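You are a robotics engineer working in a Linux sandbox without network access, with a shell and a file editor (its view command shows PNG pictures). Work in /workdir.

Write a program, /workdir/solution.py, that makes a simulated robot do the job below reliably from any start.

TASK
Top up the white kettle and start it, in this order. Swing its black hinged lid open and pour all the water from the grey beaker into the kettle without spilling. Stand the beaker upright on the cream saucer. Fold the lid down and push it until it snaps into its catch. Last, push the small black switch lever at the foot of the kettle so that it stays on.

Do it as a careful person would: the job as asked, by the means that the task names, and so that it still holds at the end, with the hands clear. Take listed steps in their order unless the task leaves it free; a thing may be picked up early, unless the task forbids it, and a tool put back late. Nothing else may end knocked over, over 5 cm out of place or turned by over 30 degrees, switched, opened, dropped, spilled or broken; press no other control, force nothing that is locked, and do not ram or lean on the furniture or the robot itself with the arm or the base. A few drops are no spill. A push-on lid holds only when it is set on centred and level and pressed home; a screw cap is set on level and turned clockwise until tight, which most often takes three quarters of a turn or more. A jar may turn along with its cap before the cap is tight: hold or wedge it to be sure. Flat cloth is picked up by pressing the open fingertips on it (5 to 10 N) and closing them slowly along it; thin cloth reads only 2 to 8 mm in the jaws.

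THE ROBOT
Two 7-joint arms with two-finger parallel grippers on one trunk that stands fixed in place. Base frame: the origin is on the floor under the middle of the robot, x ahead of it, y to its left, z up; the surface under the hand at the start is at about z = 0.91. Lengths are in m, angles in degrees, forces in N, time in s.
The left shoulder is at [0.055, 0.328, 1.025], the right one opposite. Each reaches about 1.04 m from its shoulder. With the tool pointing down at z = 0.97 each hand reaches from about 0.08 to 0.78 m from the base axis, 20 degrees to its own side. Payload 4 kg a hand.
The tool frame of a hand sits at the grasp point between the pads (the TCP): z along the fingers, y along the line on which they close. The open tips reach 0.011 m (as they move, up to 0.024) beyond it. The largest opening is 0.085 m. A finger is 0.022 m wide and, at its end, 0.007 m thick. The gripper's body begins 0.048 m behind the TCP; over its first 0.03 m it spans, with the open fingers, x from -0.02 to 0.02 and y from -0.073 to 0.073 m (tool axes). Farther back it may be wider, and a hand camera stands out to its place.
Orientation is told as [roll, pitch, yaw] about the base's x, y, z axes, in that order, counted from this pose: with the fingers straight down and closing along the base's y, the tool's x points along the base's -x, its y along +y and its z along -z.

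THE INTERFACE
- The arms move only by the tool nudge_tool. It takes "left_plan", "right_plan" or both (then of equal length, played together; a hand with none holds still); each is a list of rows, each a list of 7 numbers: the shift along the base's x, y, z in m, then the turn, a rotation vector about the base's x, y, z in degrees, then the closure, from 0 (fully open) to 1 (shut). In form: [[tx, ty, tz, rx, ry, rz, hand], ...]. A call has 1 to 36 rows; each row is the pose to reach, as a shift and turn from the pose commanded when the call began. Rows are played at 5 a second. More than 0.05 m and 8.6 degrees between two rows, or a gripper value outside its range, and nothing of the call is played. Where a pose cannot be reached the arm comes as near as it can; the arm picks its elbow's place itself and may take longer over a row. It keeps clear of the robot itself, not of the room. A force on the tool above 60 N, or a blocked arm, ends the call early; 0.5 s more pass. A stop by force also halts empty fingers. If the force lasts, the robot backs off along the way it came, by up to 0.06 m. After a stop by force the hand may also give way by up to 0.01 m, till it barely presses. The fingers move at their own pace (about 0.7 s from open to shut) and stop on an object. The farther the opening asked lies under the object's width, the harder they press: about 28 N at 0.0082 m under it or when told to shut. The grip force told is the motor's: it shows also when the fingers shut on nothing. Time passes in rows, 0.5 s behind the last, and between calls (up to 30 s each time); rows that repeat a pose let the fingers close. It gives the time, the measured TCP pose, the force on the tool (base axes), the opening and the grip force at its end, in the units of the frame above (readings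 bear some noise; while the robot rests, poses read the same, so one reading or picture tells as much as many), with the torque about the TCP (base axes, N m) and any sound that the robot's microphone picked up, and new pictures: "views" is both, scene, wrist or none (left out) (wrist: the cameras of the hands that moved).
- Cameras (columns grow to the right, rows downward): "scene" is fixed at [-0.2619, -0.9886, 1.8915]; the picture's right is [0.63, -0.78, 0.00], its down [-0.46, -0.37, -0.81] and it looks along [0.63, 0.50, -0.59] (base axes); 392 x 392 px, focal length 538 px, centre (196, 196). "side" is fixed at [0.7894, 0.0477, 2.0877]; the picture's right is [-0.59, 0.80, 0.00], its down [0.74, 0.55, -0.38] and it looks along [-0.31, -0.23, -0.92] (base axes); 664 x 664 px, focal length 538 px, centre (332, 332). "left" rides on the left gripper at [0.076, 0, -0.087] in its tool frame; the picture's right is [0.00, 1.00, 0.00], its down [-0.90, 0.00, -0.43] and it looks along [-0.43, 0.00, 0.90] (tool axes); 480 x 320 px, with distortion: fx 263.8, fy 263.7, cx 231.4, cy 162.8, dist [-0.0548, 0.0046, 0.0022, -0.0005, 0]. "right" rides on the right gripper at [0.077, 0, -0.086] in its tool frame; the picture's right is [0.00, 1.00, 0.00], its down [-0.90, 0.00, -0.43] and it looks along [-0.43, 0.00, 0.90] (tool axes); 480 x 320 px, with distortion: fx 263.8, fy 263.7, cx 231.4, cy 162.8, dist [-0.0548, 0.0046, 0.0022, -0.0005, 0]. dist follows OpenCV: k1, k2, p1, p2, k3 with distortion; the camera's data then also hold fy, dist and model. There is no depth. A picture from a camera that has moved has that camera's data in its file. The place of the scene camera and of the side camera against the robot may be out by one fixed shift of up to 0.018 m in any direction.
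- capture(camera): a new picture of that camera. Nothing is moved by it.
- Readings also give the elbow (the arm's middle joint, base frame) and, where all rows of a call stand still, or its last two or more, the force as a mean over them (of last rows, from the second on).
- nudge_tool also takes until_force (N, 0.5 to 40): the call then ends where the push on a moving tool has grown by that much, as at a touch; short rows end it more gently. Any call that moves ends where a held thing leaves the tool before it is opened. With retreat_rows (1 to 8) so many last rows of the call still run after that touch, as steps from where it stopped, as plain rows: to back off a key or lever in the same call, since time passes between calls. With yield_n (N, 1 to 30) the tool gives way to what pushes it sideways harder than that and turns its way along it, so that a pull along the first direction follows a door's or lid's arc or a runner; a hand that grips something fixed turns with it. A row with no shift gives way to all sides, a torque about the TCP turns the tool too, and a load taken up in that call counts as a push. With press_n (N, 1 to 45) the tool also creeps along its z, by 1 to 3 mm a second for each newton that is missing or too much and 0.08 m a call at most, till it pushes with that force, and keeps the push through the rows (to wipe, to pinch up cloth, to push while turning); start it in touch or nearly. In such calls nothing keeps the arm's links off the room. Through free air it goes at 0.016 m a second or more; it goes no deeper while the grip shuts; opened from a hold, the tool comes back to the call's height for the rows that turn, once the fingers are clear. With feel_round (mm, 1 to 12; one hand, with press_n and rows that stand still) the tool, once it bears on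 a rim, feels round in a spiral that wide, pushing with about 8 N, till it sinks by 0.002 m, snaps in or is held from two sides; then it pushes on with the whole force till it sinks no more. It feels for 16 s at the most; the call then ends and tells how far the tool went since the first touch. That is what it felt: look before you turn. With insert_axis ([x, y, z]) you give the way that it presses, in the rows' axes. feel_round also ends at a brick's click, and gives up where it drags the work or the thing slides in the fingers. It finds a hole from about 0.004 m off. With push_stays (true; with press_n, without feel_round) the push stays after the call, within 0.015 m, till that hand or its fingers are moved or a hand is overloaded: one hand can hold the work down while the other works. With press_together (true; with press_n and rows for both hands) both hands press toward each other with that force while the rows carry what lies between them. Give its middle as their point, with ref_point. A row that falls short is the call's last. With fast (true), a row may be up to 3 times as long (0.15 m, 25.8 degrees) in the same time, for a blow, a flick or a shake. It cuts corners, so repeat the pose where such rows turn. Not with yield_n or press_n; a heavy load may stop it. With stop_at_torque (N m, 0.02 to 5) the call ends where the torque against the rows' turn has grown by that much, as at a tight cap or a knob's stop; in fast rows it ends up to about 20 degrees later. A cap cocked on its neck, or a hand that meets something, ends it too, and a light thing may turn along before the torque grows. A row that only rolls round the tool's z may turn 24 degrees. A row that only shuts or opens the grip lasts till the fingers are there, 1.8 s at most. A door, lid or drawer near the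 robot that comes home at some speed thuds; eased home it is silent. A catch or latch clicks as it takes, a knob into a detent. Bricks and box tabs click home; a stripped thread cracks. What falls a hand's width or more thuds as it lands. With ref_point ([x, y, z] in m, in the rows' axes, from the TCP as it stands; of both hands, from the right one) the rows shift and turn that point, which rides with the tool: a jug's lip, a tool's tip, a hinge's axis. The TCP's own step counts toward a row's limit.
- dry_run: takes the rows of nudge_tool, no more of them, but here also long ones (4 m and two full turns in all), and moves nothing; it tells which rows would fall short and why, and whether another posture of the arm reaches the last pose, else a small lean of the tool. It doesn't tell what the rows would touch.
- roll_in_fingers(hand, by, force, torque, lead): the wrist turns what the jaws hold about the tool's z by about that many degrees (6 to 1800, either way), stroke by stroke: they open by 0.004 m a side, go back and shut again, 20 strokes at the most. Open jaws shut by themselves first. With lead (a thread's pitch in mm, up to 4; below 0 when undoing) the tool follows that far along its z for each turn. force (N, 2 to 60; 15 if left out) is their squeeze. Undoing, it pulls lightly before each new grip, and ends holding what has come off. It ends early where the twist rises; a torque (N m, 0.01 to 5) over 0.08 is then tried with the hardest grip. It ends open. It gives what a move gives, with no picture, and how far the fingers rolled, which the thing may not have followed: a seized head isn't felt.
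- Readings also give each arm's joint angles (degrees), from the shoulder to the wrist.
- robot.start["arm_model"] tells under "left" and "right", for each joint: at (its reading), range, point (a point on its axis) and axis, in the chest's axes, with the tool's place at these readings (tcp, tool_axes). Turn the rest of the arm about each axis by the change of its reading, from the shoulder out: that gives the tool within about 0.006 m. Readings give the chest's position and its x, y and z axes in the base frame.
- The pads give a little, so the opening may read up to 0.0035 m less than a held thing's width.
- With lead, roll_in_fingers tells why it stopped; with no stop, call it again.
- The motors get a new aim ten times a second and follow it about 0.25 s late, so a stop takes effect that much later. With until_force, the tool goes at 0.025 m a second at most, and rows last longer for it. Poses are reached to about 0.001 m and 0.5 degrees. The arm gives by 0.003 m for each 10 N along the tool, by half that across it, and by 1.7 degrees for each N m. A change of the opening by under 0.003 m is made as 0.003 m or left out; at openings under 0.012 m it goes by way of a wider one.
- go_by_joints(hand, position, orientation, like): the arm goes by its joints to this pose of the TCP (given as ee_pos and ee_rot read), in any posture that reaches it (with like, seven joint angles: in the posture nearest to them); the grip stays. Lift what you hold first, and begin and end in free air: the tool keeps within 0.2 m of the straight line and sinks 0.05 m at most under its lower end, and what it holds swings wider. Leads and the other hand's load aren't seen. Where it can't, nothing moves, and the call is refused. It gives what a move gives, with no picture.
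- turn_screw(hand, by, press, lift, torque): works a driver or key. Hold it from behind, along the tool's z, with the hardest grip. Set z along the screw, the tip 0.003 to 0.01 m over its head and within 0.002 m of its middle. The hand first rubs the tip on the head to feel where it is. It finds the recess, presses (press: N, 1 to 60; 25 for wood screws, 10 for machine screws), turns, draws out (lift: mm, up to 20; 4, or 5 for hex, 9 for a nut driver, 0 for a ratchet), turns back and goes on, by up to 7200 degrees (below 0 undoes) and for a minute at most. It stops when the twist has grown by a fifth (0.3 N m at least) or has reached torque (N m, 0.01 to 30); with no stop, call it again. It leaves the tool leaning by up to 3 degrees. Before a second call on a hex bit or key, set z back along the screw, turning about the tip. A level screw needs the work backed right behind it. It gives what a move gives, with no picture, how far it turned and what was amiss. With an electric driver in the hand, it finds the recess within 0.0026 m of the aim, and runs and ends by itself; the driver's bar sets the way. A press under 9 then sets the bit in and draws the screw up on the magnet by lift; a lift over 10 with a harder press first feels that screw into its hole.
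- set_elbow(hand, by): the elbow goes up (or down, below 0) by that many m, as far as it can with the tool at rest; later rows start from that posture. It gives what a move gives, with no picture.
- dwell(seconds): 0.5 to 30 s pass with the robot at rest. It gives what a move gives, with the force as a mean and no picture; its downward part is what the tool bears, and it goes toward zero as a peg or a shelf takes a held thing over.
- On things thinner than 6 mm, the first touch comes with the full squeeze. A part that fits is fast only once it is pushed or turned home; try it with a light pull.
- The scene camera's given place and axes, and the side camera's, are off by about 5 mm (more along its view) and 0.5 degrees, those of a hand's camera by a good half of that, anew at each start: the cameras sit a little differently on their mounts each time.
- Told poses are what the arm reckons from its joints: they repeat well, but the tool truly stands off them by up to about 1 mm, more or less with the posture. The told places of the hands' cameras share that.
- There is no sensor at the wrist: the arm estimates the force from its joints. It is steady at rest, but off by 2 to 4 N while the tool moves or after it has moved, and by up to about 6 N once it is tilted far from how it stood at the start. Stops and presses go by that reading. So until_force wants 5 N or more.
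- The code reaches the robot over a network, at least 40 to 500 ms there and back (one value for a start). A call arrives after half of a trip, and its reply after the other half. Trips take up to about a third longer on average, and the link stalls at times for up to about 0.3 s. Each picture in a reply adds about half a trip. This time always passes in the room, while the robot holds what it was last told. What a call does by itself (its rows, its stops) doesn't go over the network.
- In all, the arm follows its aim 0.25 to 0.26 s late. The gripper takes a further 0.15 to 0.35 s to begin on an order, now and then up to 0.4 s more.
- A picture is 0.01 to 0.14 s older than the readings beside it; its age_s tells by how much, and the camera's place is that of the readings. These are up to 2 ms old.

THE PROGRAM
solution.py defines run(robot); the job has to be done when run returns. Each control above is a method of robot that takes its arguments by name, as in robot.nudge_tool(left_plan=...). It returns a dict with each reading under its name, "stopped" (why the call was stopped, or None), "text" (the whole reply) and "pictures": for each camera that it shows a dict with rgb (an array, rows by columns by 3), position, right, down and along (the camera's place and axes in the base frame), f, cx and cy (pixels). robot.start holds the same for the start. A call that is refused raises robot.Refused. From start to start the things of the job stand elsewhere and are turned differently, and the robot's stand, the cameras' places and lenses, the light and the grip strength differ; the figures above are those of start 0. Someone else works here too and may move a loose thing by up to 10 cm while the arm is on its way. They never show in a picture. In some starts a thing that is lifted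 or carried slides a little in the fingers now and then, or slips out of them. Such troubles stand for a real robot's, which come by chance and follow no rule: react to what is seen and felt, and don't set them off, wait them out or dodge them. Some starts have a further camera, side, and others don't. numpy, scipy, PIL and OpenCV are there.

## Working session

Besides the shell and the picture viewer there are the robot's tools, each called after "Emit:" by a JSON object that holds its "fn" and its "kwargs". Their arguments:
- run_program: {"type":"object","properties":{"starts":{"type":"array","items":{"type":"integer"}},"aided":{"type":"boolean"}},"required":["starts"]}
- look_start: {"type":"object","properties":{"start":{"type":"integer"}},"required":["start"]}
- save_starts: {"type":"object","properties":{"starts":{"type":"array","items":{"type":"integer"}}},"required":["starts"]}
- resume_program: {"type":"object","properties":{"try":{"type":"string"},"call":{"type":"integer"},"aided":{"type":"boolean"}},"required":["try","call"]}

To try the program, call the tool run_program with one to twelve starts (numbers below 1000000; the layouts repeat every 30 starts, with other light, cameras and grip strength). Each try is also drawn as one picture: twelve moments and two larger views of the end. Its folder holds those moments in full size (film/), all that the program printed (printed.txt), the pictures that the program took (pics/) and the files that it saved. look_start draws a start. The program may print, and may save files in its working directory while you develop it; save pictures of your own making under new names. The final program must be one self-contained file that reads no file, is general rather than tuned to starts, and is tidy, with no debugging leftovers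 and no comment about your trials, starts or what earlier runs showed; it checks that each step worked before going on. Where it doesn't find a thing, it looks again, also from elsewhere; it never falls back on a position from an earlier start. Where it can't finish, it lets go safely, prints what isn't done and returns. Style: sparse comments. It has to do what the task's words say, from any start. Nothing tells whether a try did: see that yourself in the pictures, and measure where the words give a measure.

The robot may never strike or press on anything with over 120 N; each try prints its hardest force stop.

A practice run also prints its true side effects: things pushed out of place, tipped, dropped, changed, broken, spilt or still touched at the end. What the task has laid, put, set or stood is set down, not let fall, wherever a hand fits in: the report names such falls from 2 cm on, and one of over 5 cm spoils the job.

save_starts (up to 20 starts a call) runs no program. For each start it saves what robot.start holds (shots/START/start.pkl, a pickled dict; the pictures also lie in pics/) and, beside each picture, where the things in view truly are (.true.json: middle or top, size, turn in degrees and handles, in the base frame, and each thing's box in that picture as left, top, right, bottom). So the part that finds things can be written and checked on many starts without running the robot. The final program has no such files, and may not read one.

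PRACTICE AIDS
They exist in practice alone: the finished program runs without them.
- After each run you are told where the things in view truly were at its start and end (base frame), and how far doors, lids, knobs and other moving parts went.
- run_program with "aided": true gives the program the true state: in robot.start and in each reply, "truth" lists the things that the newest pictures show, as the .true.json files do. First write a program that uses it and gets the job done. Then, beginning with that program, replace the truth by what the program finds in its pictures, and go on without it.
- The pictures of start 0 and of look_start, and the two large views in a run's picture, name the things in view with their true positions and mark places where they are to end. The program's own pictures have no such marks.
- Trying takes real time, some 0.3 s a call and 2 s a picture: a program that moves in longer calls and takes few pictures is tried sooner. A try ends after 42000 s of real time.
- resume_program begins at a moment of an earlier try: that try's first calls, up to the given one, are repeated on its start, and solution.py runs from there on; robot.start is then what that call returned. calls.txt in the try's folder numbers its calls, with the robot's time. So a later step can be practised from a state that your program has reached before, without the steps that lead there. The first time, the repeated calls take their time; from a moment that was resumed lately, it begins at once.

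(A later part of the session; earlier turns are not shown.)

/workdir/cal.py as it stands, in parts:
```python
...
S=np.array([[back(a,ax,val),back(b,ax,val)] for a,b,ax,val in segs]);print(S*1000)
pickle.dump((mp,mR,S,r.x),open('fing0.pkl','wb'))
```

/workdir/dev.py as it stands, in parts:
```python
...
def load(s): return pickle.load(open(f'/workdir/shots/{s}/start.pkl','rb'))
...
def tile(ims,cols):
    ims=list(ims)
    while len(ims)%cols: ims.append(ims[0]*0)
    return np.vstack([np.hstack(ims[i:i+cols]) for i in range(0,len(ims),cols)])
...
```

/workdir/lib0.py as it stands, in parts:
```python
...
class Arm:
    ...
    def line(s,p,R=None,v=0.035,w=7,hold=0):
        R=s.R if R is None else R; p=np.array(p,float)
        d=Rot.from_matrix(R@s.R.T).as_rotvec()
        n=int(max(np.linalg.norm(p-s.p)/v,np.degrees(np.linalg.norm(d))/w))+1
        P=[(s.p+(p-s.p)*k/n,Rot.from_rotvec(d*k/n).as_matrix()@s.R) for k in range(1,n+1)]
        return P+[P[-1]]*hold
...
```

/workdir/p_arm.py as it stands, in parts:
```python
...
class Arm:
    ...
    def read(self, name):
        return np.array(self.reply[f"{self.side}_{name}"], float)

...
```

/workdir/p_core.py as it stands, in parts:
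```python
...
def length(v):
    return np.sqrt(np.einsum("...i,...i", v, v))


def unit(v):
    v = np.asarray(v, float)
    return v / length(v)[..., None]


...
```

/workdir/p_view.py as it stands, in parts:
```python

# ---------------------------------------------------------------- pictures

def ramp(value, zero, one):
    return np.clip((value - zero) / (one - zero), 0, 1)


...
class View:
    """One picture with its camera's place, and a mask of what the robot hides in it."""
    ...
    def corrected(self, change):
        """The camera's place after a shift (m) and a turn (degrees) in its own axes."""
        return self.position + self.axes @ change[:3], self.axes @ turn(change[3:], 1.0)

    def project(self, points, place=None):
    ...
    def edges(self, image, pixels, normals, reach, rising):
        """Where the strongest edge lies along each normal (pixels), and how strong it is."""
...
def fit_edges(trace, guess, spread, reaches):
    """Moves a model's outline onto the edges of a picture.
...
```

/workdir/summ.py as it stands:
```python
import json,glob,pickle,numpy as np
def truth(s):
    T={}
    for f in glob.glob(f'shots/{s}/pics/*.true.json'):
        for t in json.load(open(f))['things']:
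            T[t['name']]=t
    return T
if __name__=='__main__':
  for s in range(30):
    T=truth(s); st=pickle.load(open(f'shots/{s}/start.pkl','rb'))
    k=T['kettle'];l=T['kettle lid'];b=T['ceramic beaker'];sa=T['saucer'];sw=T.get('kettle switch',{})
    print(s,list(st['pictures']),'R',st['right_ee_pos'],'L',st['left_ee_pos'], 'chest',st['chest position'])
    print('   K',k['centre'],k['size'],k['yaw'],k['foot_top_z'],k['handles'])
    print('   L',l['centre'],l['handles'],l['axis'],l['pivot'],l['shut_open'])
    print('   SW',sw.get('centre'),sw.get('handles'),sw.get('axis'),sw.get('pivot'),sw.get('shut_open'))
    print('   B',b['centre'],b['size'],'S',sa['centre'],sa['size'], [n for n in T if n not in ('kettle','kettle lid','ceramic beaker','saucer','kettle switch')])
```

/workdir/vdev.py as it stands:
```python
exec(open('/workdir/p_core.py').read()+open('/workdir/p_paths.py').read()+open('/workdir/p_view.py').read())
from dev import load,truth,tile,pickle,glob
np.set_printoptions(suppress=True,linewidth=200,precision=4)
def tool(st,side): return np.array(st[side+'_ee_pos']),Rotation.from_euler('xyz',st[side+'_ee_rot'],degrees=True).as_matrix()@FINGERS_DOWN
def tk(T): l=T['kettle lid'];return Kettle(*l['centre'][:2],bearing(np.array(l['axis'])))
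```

View /workdir/v/a.png

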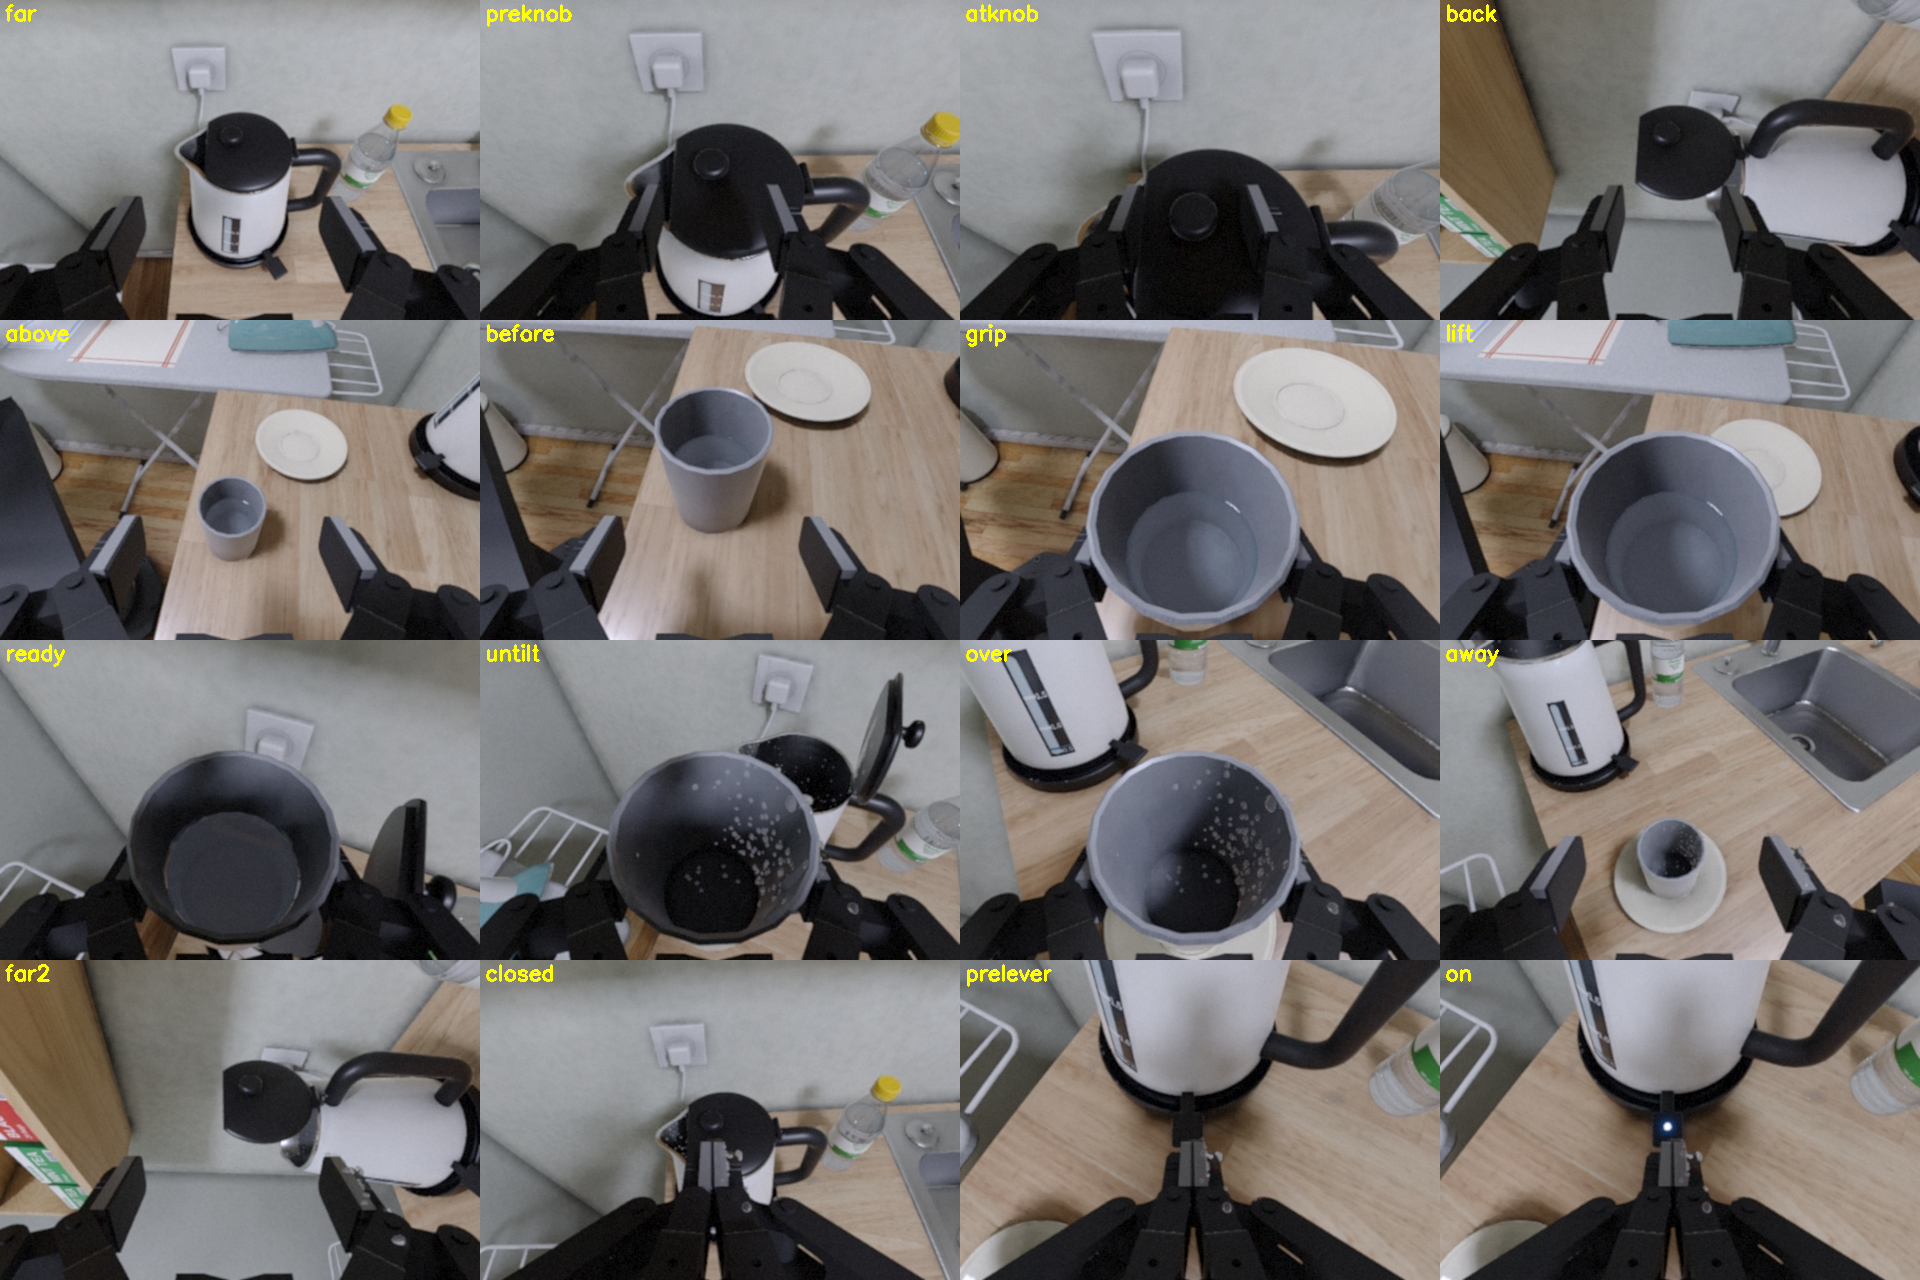

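View /workdir/v/b.png

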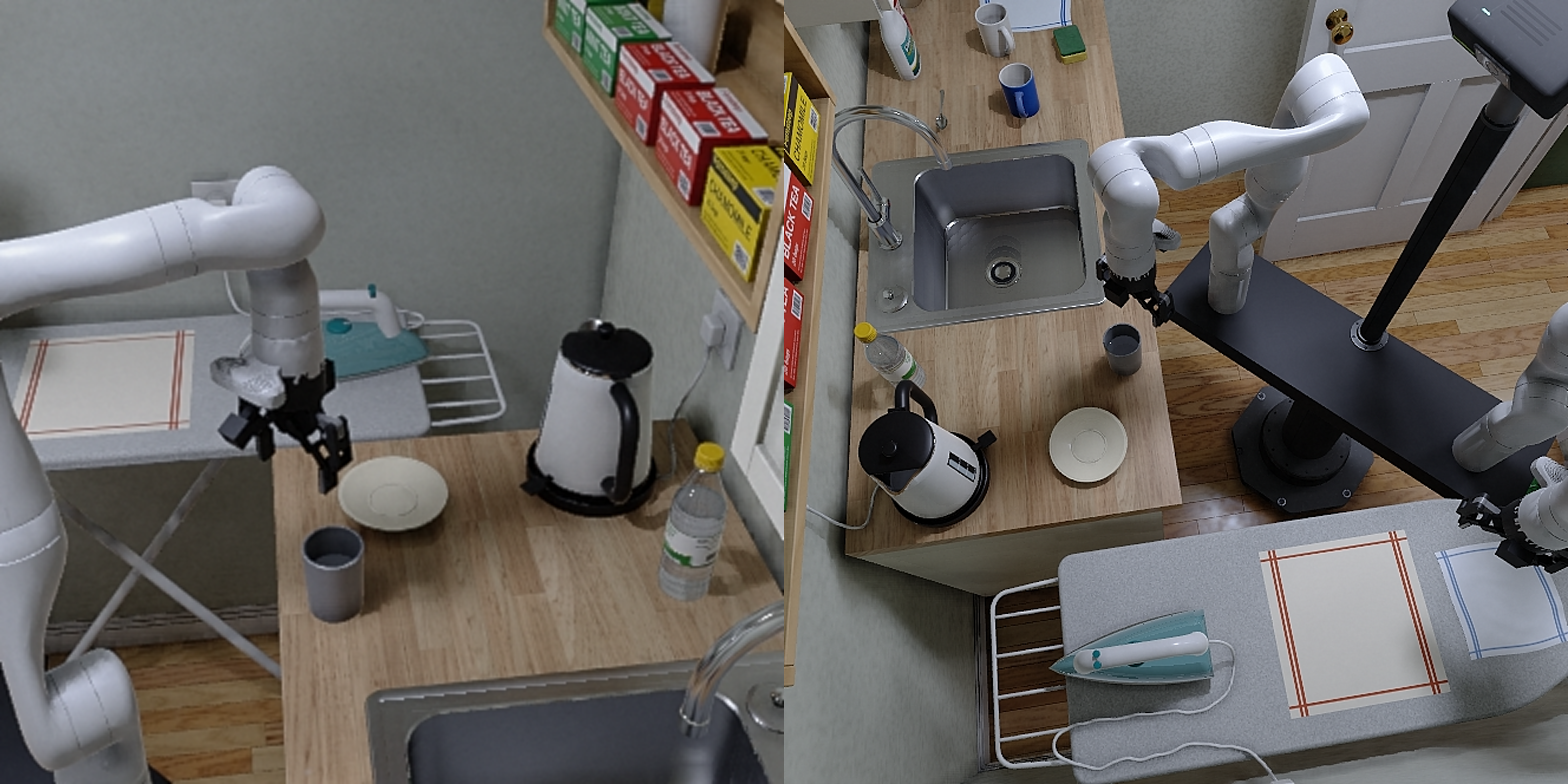

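```bash
cd /workdir && export OMP_NUM_THREADS=1 OPENBLAS_NUM_THREADS=1 && cat > cal2.py <<'EOF'
from vdev import *
mp,mR,S,_=pickle.load(open('fing0.pkl','rb'))
D=[]
for s in range(30):
    st=load(s)
    for side in('left','right'):
        v=View(st['pictures'][side]);p,R=tool(st,side)
        v.position,v.axes=(v.position-p)@R,R.T@v.axes
        D.append(v)
def pts(S):
    out=[];idx=[]
    for i,(a,b) in enumerate(S):
        n=max(3,int(length(D[0].project(a)-D[0].project(b))/2.5))
        for t in (np.arange(n)+.5)/n:
            for m in([1,1,1],[1,-1,1]):
                out.append([(a+(b-a)*t)*m,(b-a)*m]);idx.append((i,t,m[1]))
    return np.array(out),np.array(idx)
def fit(v,S,guess=np.zeros(6),reaches=(16,10,5,3,2)):
    P,idx=pts(S)
    im=np.sqrt(v.light)[...,None]
    res={}
    def trace(c,reach):
        px=lambda c:v.project(P[:,0],v.corrected(c))
        here=px(c);d=unit(v.project(P[:,0]+.01*P[:,1],v.corrected(c))-here)
        n=d[:,::-1]*[1,-1]*idx[:,2:]*SG[idx[:,0].astype(int),None]
        off,st=v.edges(im[...,0],here,n,reach,True)
        w=ramp(st,.02,.08);res.update(off=off,w=w,here=here,n=n)
        return px,n,off,w
    c,share,cnt=fit_edges(trace,guess,[.003]*3+[.3]*3,reaches)
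    trace(c,2)
    return c,share,res,idx
SG=np.array([1,1,-1,-1,-1,-1,-1,-1,1,-1.])
SG=-SG
if __name__=='__main__':
    ims=[]
    for v in D[:8]:
        c,share,res,idx=fit(v,S);print(c*([1000]*3+[1]*3),round(share,2))
        im=cv2.resize((255*(v.picture['rgb'][180:,:,::-1]/255.)**.5).astype(np.uint8),None,fx=2,fy=2,interpolation=cv2.INTER_CUBIC)
        for h,n,w in zip(res['here'],res['n'],res['w']):
            q=(h+.5-[0,180])*2
            cv2.line(im,tuple(q.astype(int)),tuple((q+5*n).astype(int)),(0,255,0) if w>.25 else (0,0,255),1)
        ims.append(im)
    cv2.imwrite('v/a.png',tile(ims,2))
EOF
python cal2.py
```

```text
[-0.7523  0.7951  5.3373  0.2292  0.1153  0.3508] 0.88
[-0.0187  3.6083 -4.7505  0.1764 -0.0197 -0.0809] 0.96
[ 0.438   1.186  -2.5535  0.1584 -0.0074  0.1165] 0.94
[ 3.8836 -1.7047  3.2671  0.2082 -0.0048 -0.2769] 0.68
[ 0.6985  2.0377 -1.9318  0.1561 -0.0466 -0.0276] 0.94
[ 0.1059 -1.9132 -0.5782  0.3627 -0.0036 -0.132 ] 0.9
[-0.0781  1.6182  2.9587  0.1668 -0.12   -0.1713] 0.93
[ 1.1014  0.6461  8.0355  0.2906  0.0329 -0.0072] 0.8
```

View /workdir/v/a.png

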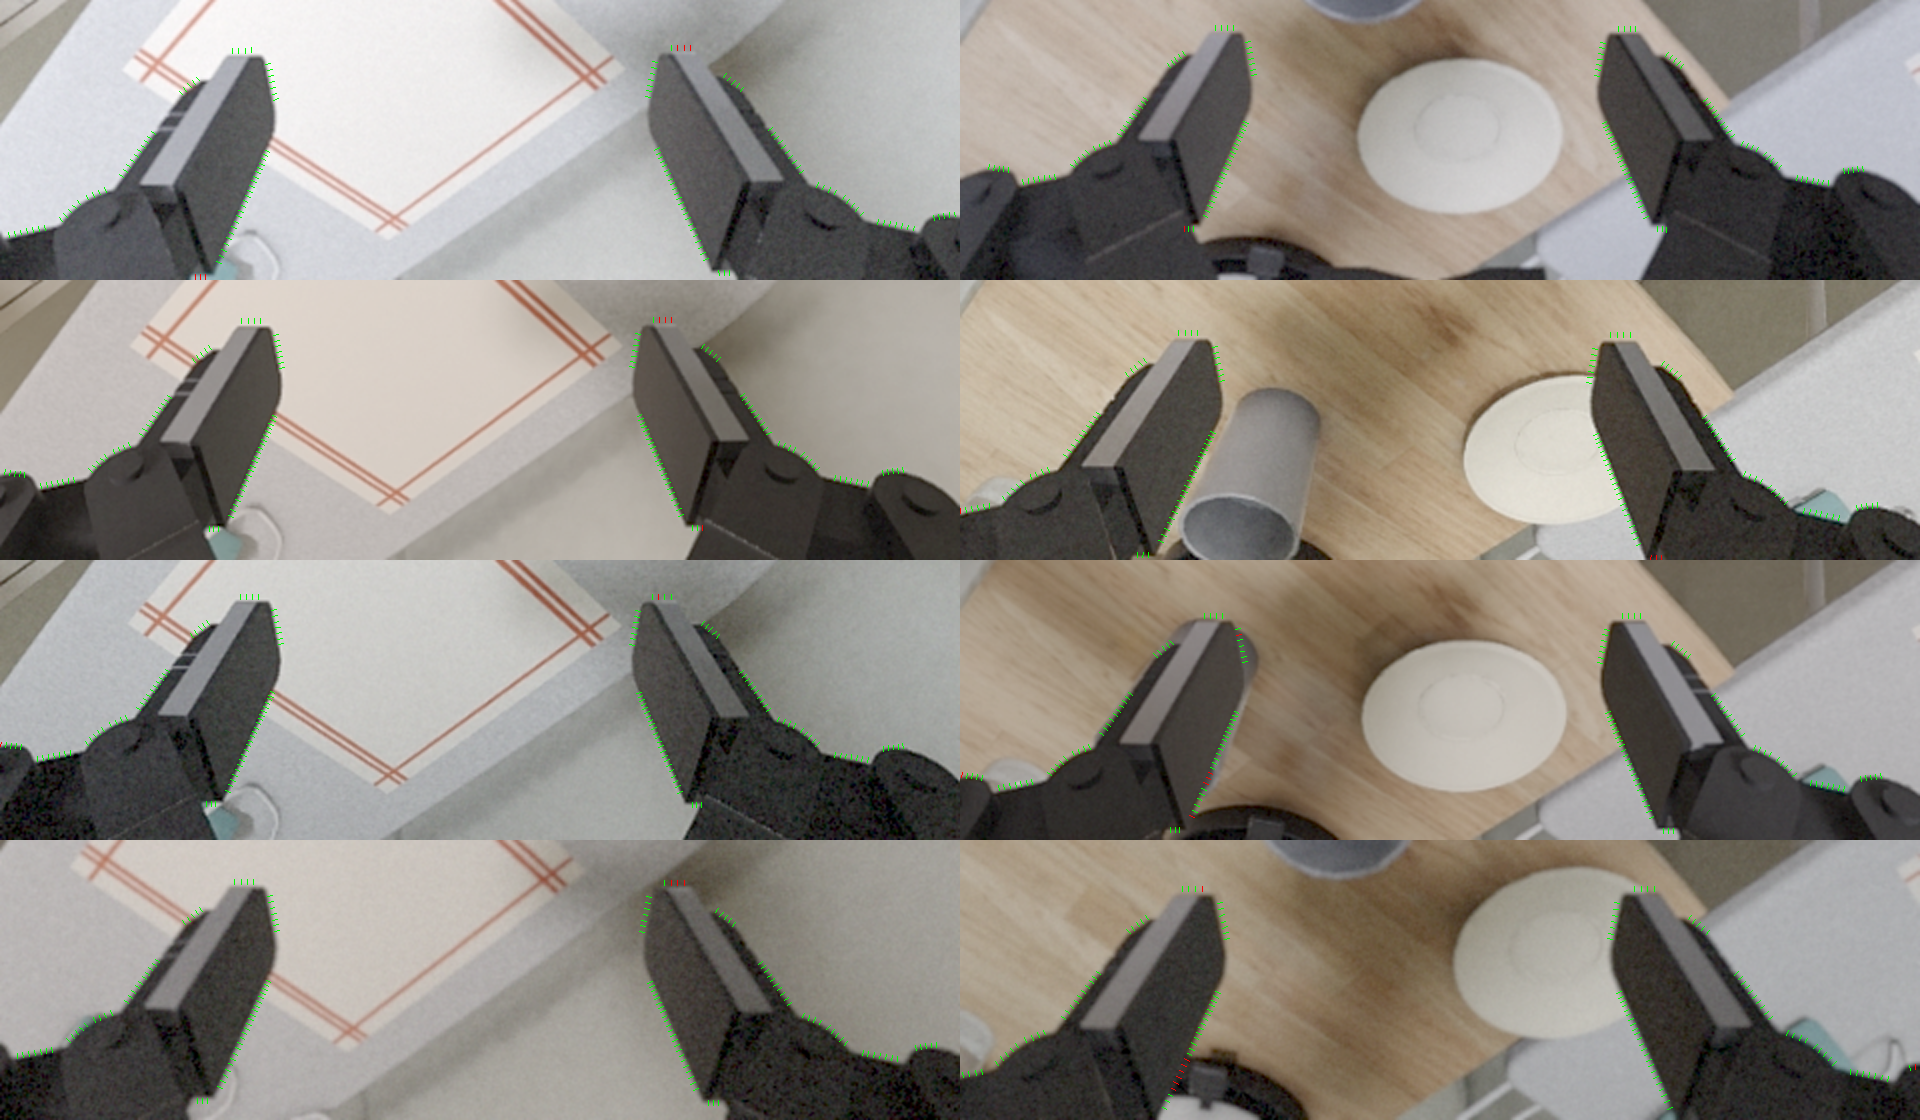

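```bash
cd /workdir && export OMP_NUM_THREADS=1 OPENBLAS_NUM_THREADS=1 && cat > cal3.py <<'EOF'
from cal2 import *
import cal2
S0=S.copy();sp=np.array([.0025,.0025,.004,.3,.3,.3])
C=np.zeros((60,6));first=True
for it in range(4):
    rows=[];rhs=[];sh=[]
    P,idx=pts(S);si=idx[:,0].astype(int)
    H=np.zeros((420,420));g=np.zeros(420)
    for j,v in enumerate(D):
        c,share,res,_=fit(v,S);C[j]=c;sh.append(share)
        n=res['n'];w=res['w']/(1+(res['off']/.6)**2)**2*(share>.75)
        base=v.project(P[:,0],v.corrected(c))
        J=np.zeros((len(P),420))
        for k in range(6): J[:,60+6*j+k]=((v.project(P[:,0],v.corrected(c+.01*np.eye(6)[k]*sp))-base)*n).sum(1)/.01
        for k in range(3):
            d=np.eye(3)[k]*1e-5*np.where(k==1,idx[:,2:],1)
            dd=((v.project(P[:,0]+d,v.corrected(c))-base)*n).sum(1)/1e-5*.002
            J[np.arange(len(P)),si*6+k]=dd*(1-idx[:,1]);J[np.arange(len(P)),si*6+3+k]=dd*idx[:,1]
        H+=(J.T*w)@J;g+=(J.T*w)@res['off']
    x0=np.r_[(S-S0).ravel()/.002,(C/sp).ravel()]
    st=np.linalg.solve(H+np.eye(420),g-x0)
    S=S+st[:60].reshape(-1,2,3)*.002
    print(it,np.mean(sh),np.sort(sh)[:6].round(2),C.mean(0)*([1000]*3+[1]*3),C.std(0)*([1000]*3+[1]*3))
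print((S*1000).round(1).reshape(-1,6))
print(C[0::2].mean(0),C[1::2].mean(0))
pickle.dump((S,C),open('fing1.pkl','wb'))
EOF
time python cal3.py
```

```text
0 0.8755707762557078 [0.37 0.62 0.66 0.68 0.68 0.77] [-0.0831  0.4497  0.9691  0.2117 -0.0188  0.0055] [1.6608 1.9814 3.6931 0.0806 0.0906 0.1535]
1 0.9466216216216217 [0.67 0.84 0.88 0.89 0.89 0.9 ] [-0.1121  0.0649  0.4353  0.1224 -0.0185 -0.0033] [1.6656 1.9905 3.8681 0.1103 0.0939 0.1624]
2 0.9490990990990991 [0.68 0.85 0.88 0.89 0.9  0.91] [-0.1273 -0.0083  0.445   0.0317 -0.0143 -0.007 ] [1.6683 1.9927 3.8559 0.1114 0.0956 0.1616]
3 0.9518264840182649 [0.69 0.85 0.86 0.9  0.9  0.9 ] [-0.1301 -0.044   0.461   0.011  -0.0139 -0.0088] [1.6683 1.9932 3.8539 0.1107 0.0957 0.1614]
[[  6.7  42.3   9.8  -4.6  42.4  10. ]
 [ -9.3  42.1   3.   -9.3  42.1 -24.4]
 [  7.3  55.7 -10.8   7.4  55.7 -21.9]
 [  7.2  53.5   4.7   7.1  56.   -0.7]
 [ 13.   51.2 -29.3  13.2  53.6 -31.2]
 [ 13.1  54.3 -31.6  13.   55.3 -35.1]
 [  8.2  60.4 -32.3   8.   65.7 -34.1]
 [ 13.5  63.8 -36.1  13.3  68.  -35.7]
 [-10.5  43.5 -26.4 -10.6  46.2 -26.4]
 [ 10.6  43.2   7.8  10.8  48.7   8.1]]
[-0.0007  0.0005  0.0014 -0.0095 -0.0136  0.0365] [ 0.0004 -0.0005 -0.0005  0.0316 -0.0142 -0.054 ]
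real	0m3.265s
user	0m2.978s
sys	0m0.251s
```

```bash
cd /workdir && export OMP_NUM_THREADS=1 OPENBLAS_NUM_THREADS=1 && python -c "
from dev import *
ims=[]
for s in range(30):
    st=load(s);im=st['pictures']['scene']['rgb'][:,:,::-1].copy();im=cv2.resize(im,(320,320),interpolation=cv2.INTER_AREA);cv2.putText(im,str(s),(5,20),0,0.7,(0,255,255),2);ims.append(im)
cv2.imwrite('v/a.png',tile(ims,6))
"; python - <<'EOF'
import json
print(open('/workdir/shots/0/pics/'+sorted(__import__('os').listdir('/workdir/shots/0/pics'))[0]).read()[:600] if False else '')
from dev import *
T=truth(0)
for k,t in T.items(): print(t)
EOF
```

```text
{'name': 'kettle lid', 'centre': [0.796, -0.492, 1.125], 'handles': [[0.807, -0.48, 1.148]], 'moves': 'turns', 'axis': [0.71, -0.71, 0.0], 'pivot': [0.754, -0.533, 1.125], 'now': -0.0, 'shut_open': [0.0, 82.0]}
{'name': 'ceramic beaker', 'centre': [0.395, -0.364, 0.958], 'size': [0.074, 0.072, 0.095], 'yaw': -43.0, 'tilt': 0, 'foot_top_z': [0.91, 1.005]}
{'name': 'kettle', 'centre': [0.775, -0.512, 1.024], 'size': [0.219, 0.156, 0.196], 'yaw': -135.0, 'tilt': 0, 'foot_top_z': [0.926, 1.122], 'handles': [[0.709, -0.578, 1.039]]}
{'name': 'saucer', 'centre': [0.581, -0.307, 0.92], 'size': [0.15, 0.148, 0.02], 'yaw': -72.0, 'tilt': 0, 'foot_top_z': [0.91, 0.93]}
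{'name': 'kettle switch', 'centre': [0.69, -0.46, 0.948], 'handles': [[0.685, -0.459, 0.952]], 'moves': 'turns', 'axis': [-0.26, -0.97, 0.0], 'pivot': [0.728, -0.47, 0.948], 'now': 0.0, 'shut_open': [0.0, 14.0]}
{'name': 'handkerchief', 'centre': [0.349, 0.467, 0.88], 'corners': [[0.345, 0.596, 0.881], [0.218, 0.459, 0.881], [0.355, 0.331, 0.88], [0.483, 0.468, 0.88]], 'top_z': 0.883, 'own_corners': [[0.355, 0.331, 0.88], [0.483, 0.468, 0.88], [0.345, 0.596, 0.881], [0.218, 0.459, 0.881]], 'lies_open': 1.0, 'box': [227, -12, 439, 177]}
{'name': 'linen napkin', 'centre': [0.548, 0.265, 0.88], 'corners': [[0.548, 0.463, 0.88], [0.35, 0.265, 0.88], [0.548, 0.067, 0.88], [0.746, 0.265, 0.88]], 'top_z': 0.88, 'own_corners': [[0.548, 0.067, 0.88], [0.746, 0.265, 0.88], [0.548, 0.463, 0.88], [0.35, 0.265, 0.88]], 'lies_open': 1.0, 'box': [62, 84, 313, 300]}
{'name': 'ironing board', 'centre': [0.562, 0.251, 0.439], 'size': [1.251, 0.38, 0.881], 'yaw': 135.0, 'tilt': 0, 'foot_top_z': [-0.002, 0.879], 'handles': [[0.693, 0.383, 0.864]], 'box': [-21, -3, 483, 332]}
{'name': 'top drawer', 'centre': [0.589, -0.423, 0.78], 'handles': [[0.415, -0.249, 0.796]], 'moves': 'slides', 'axis': [-0.71, 0.71, 0.0], 'now': 0.0, 'shut_open': [0.0, 0.475], 'box': [-26, 156, 13, 213]}
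```

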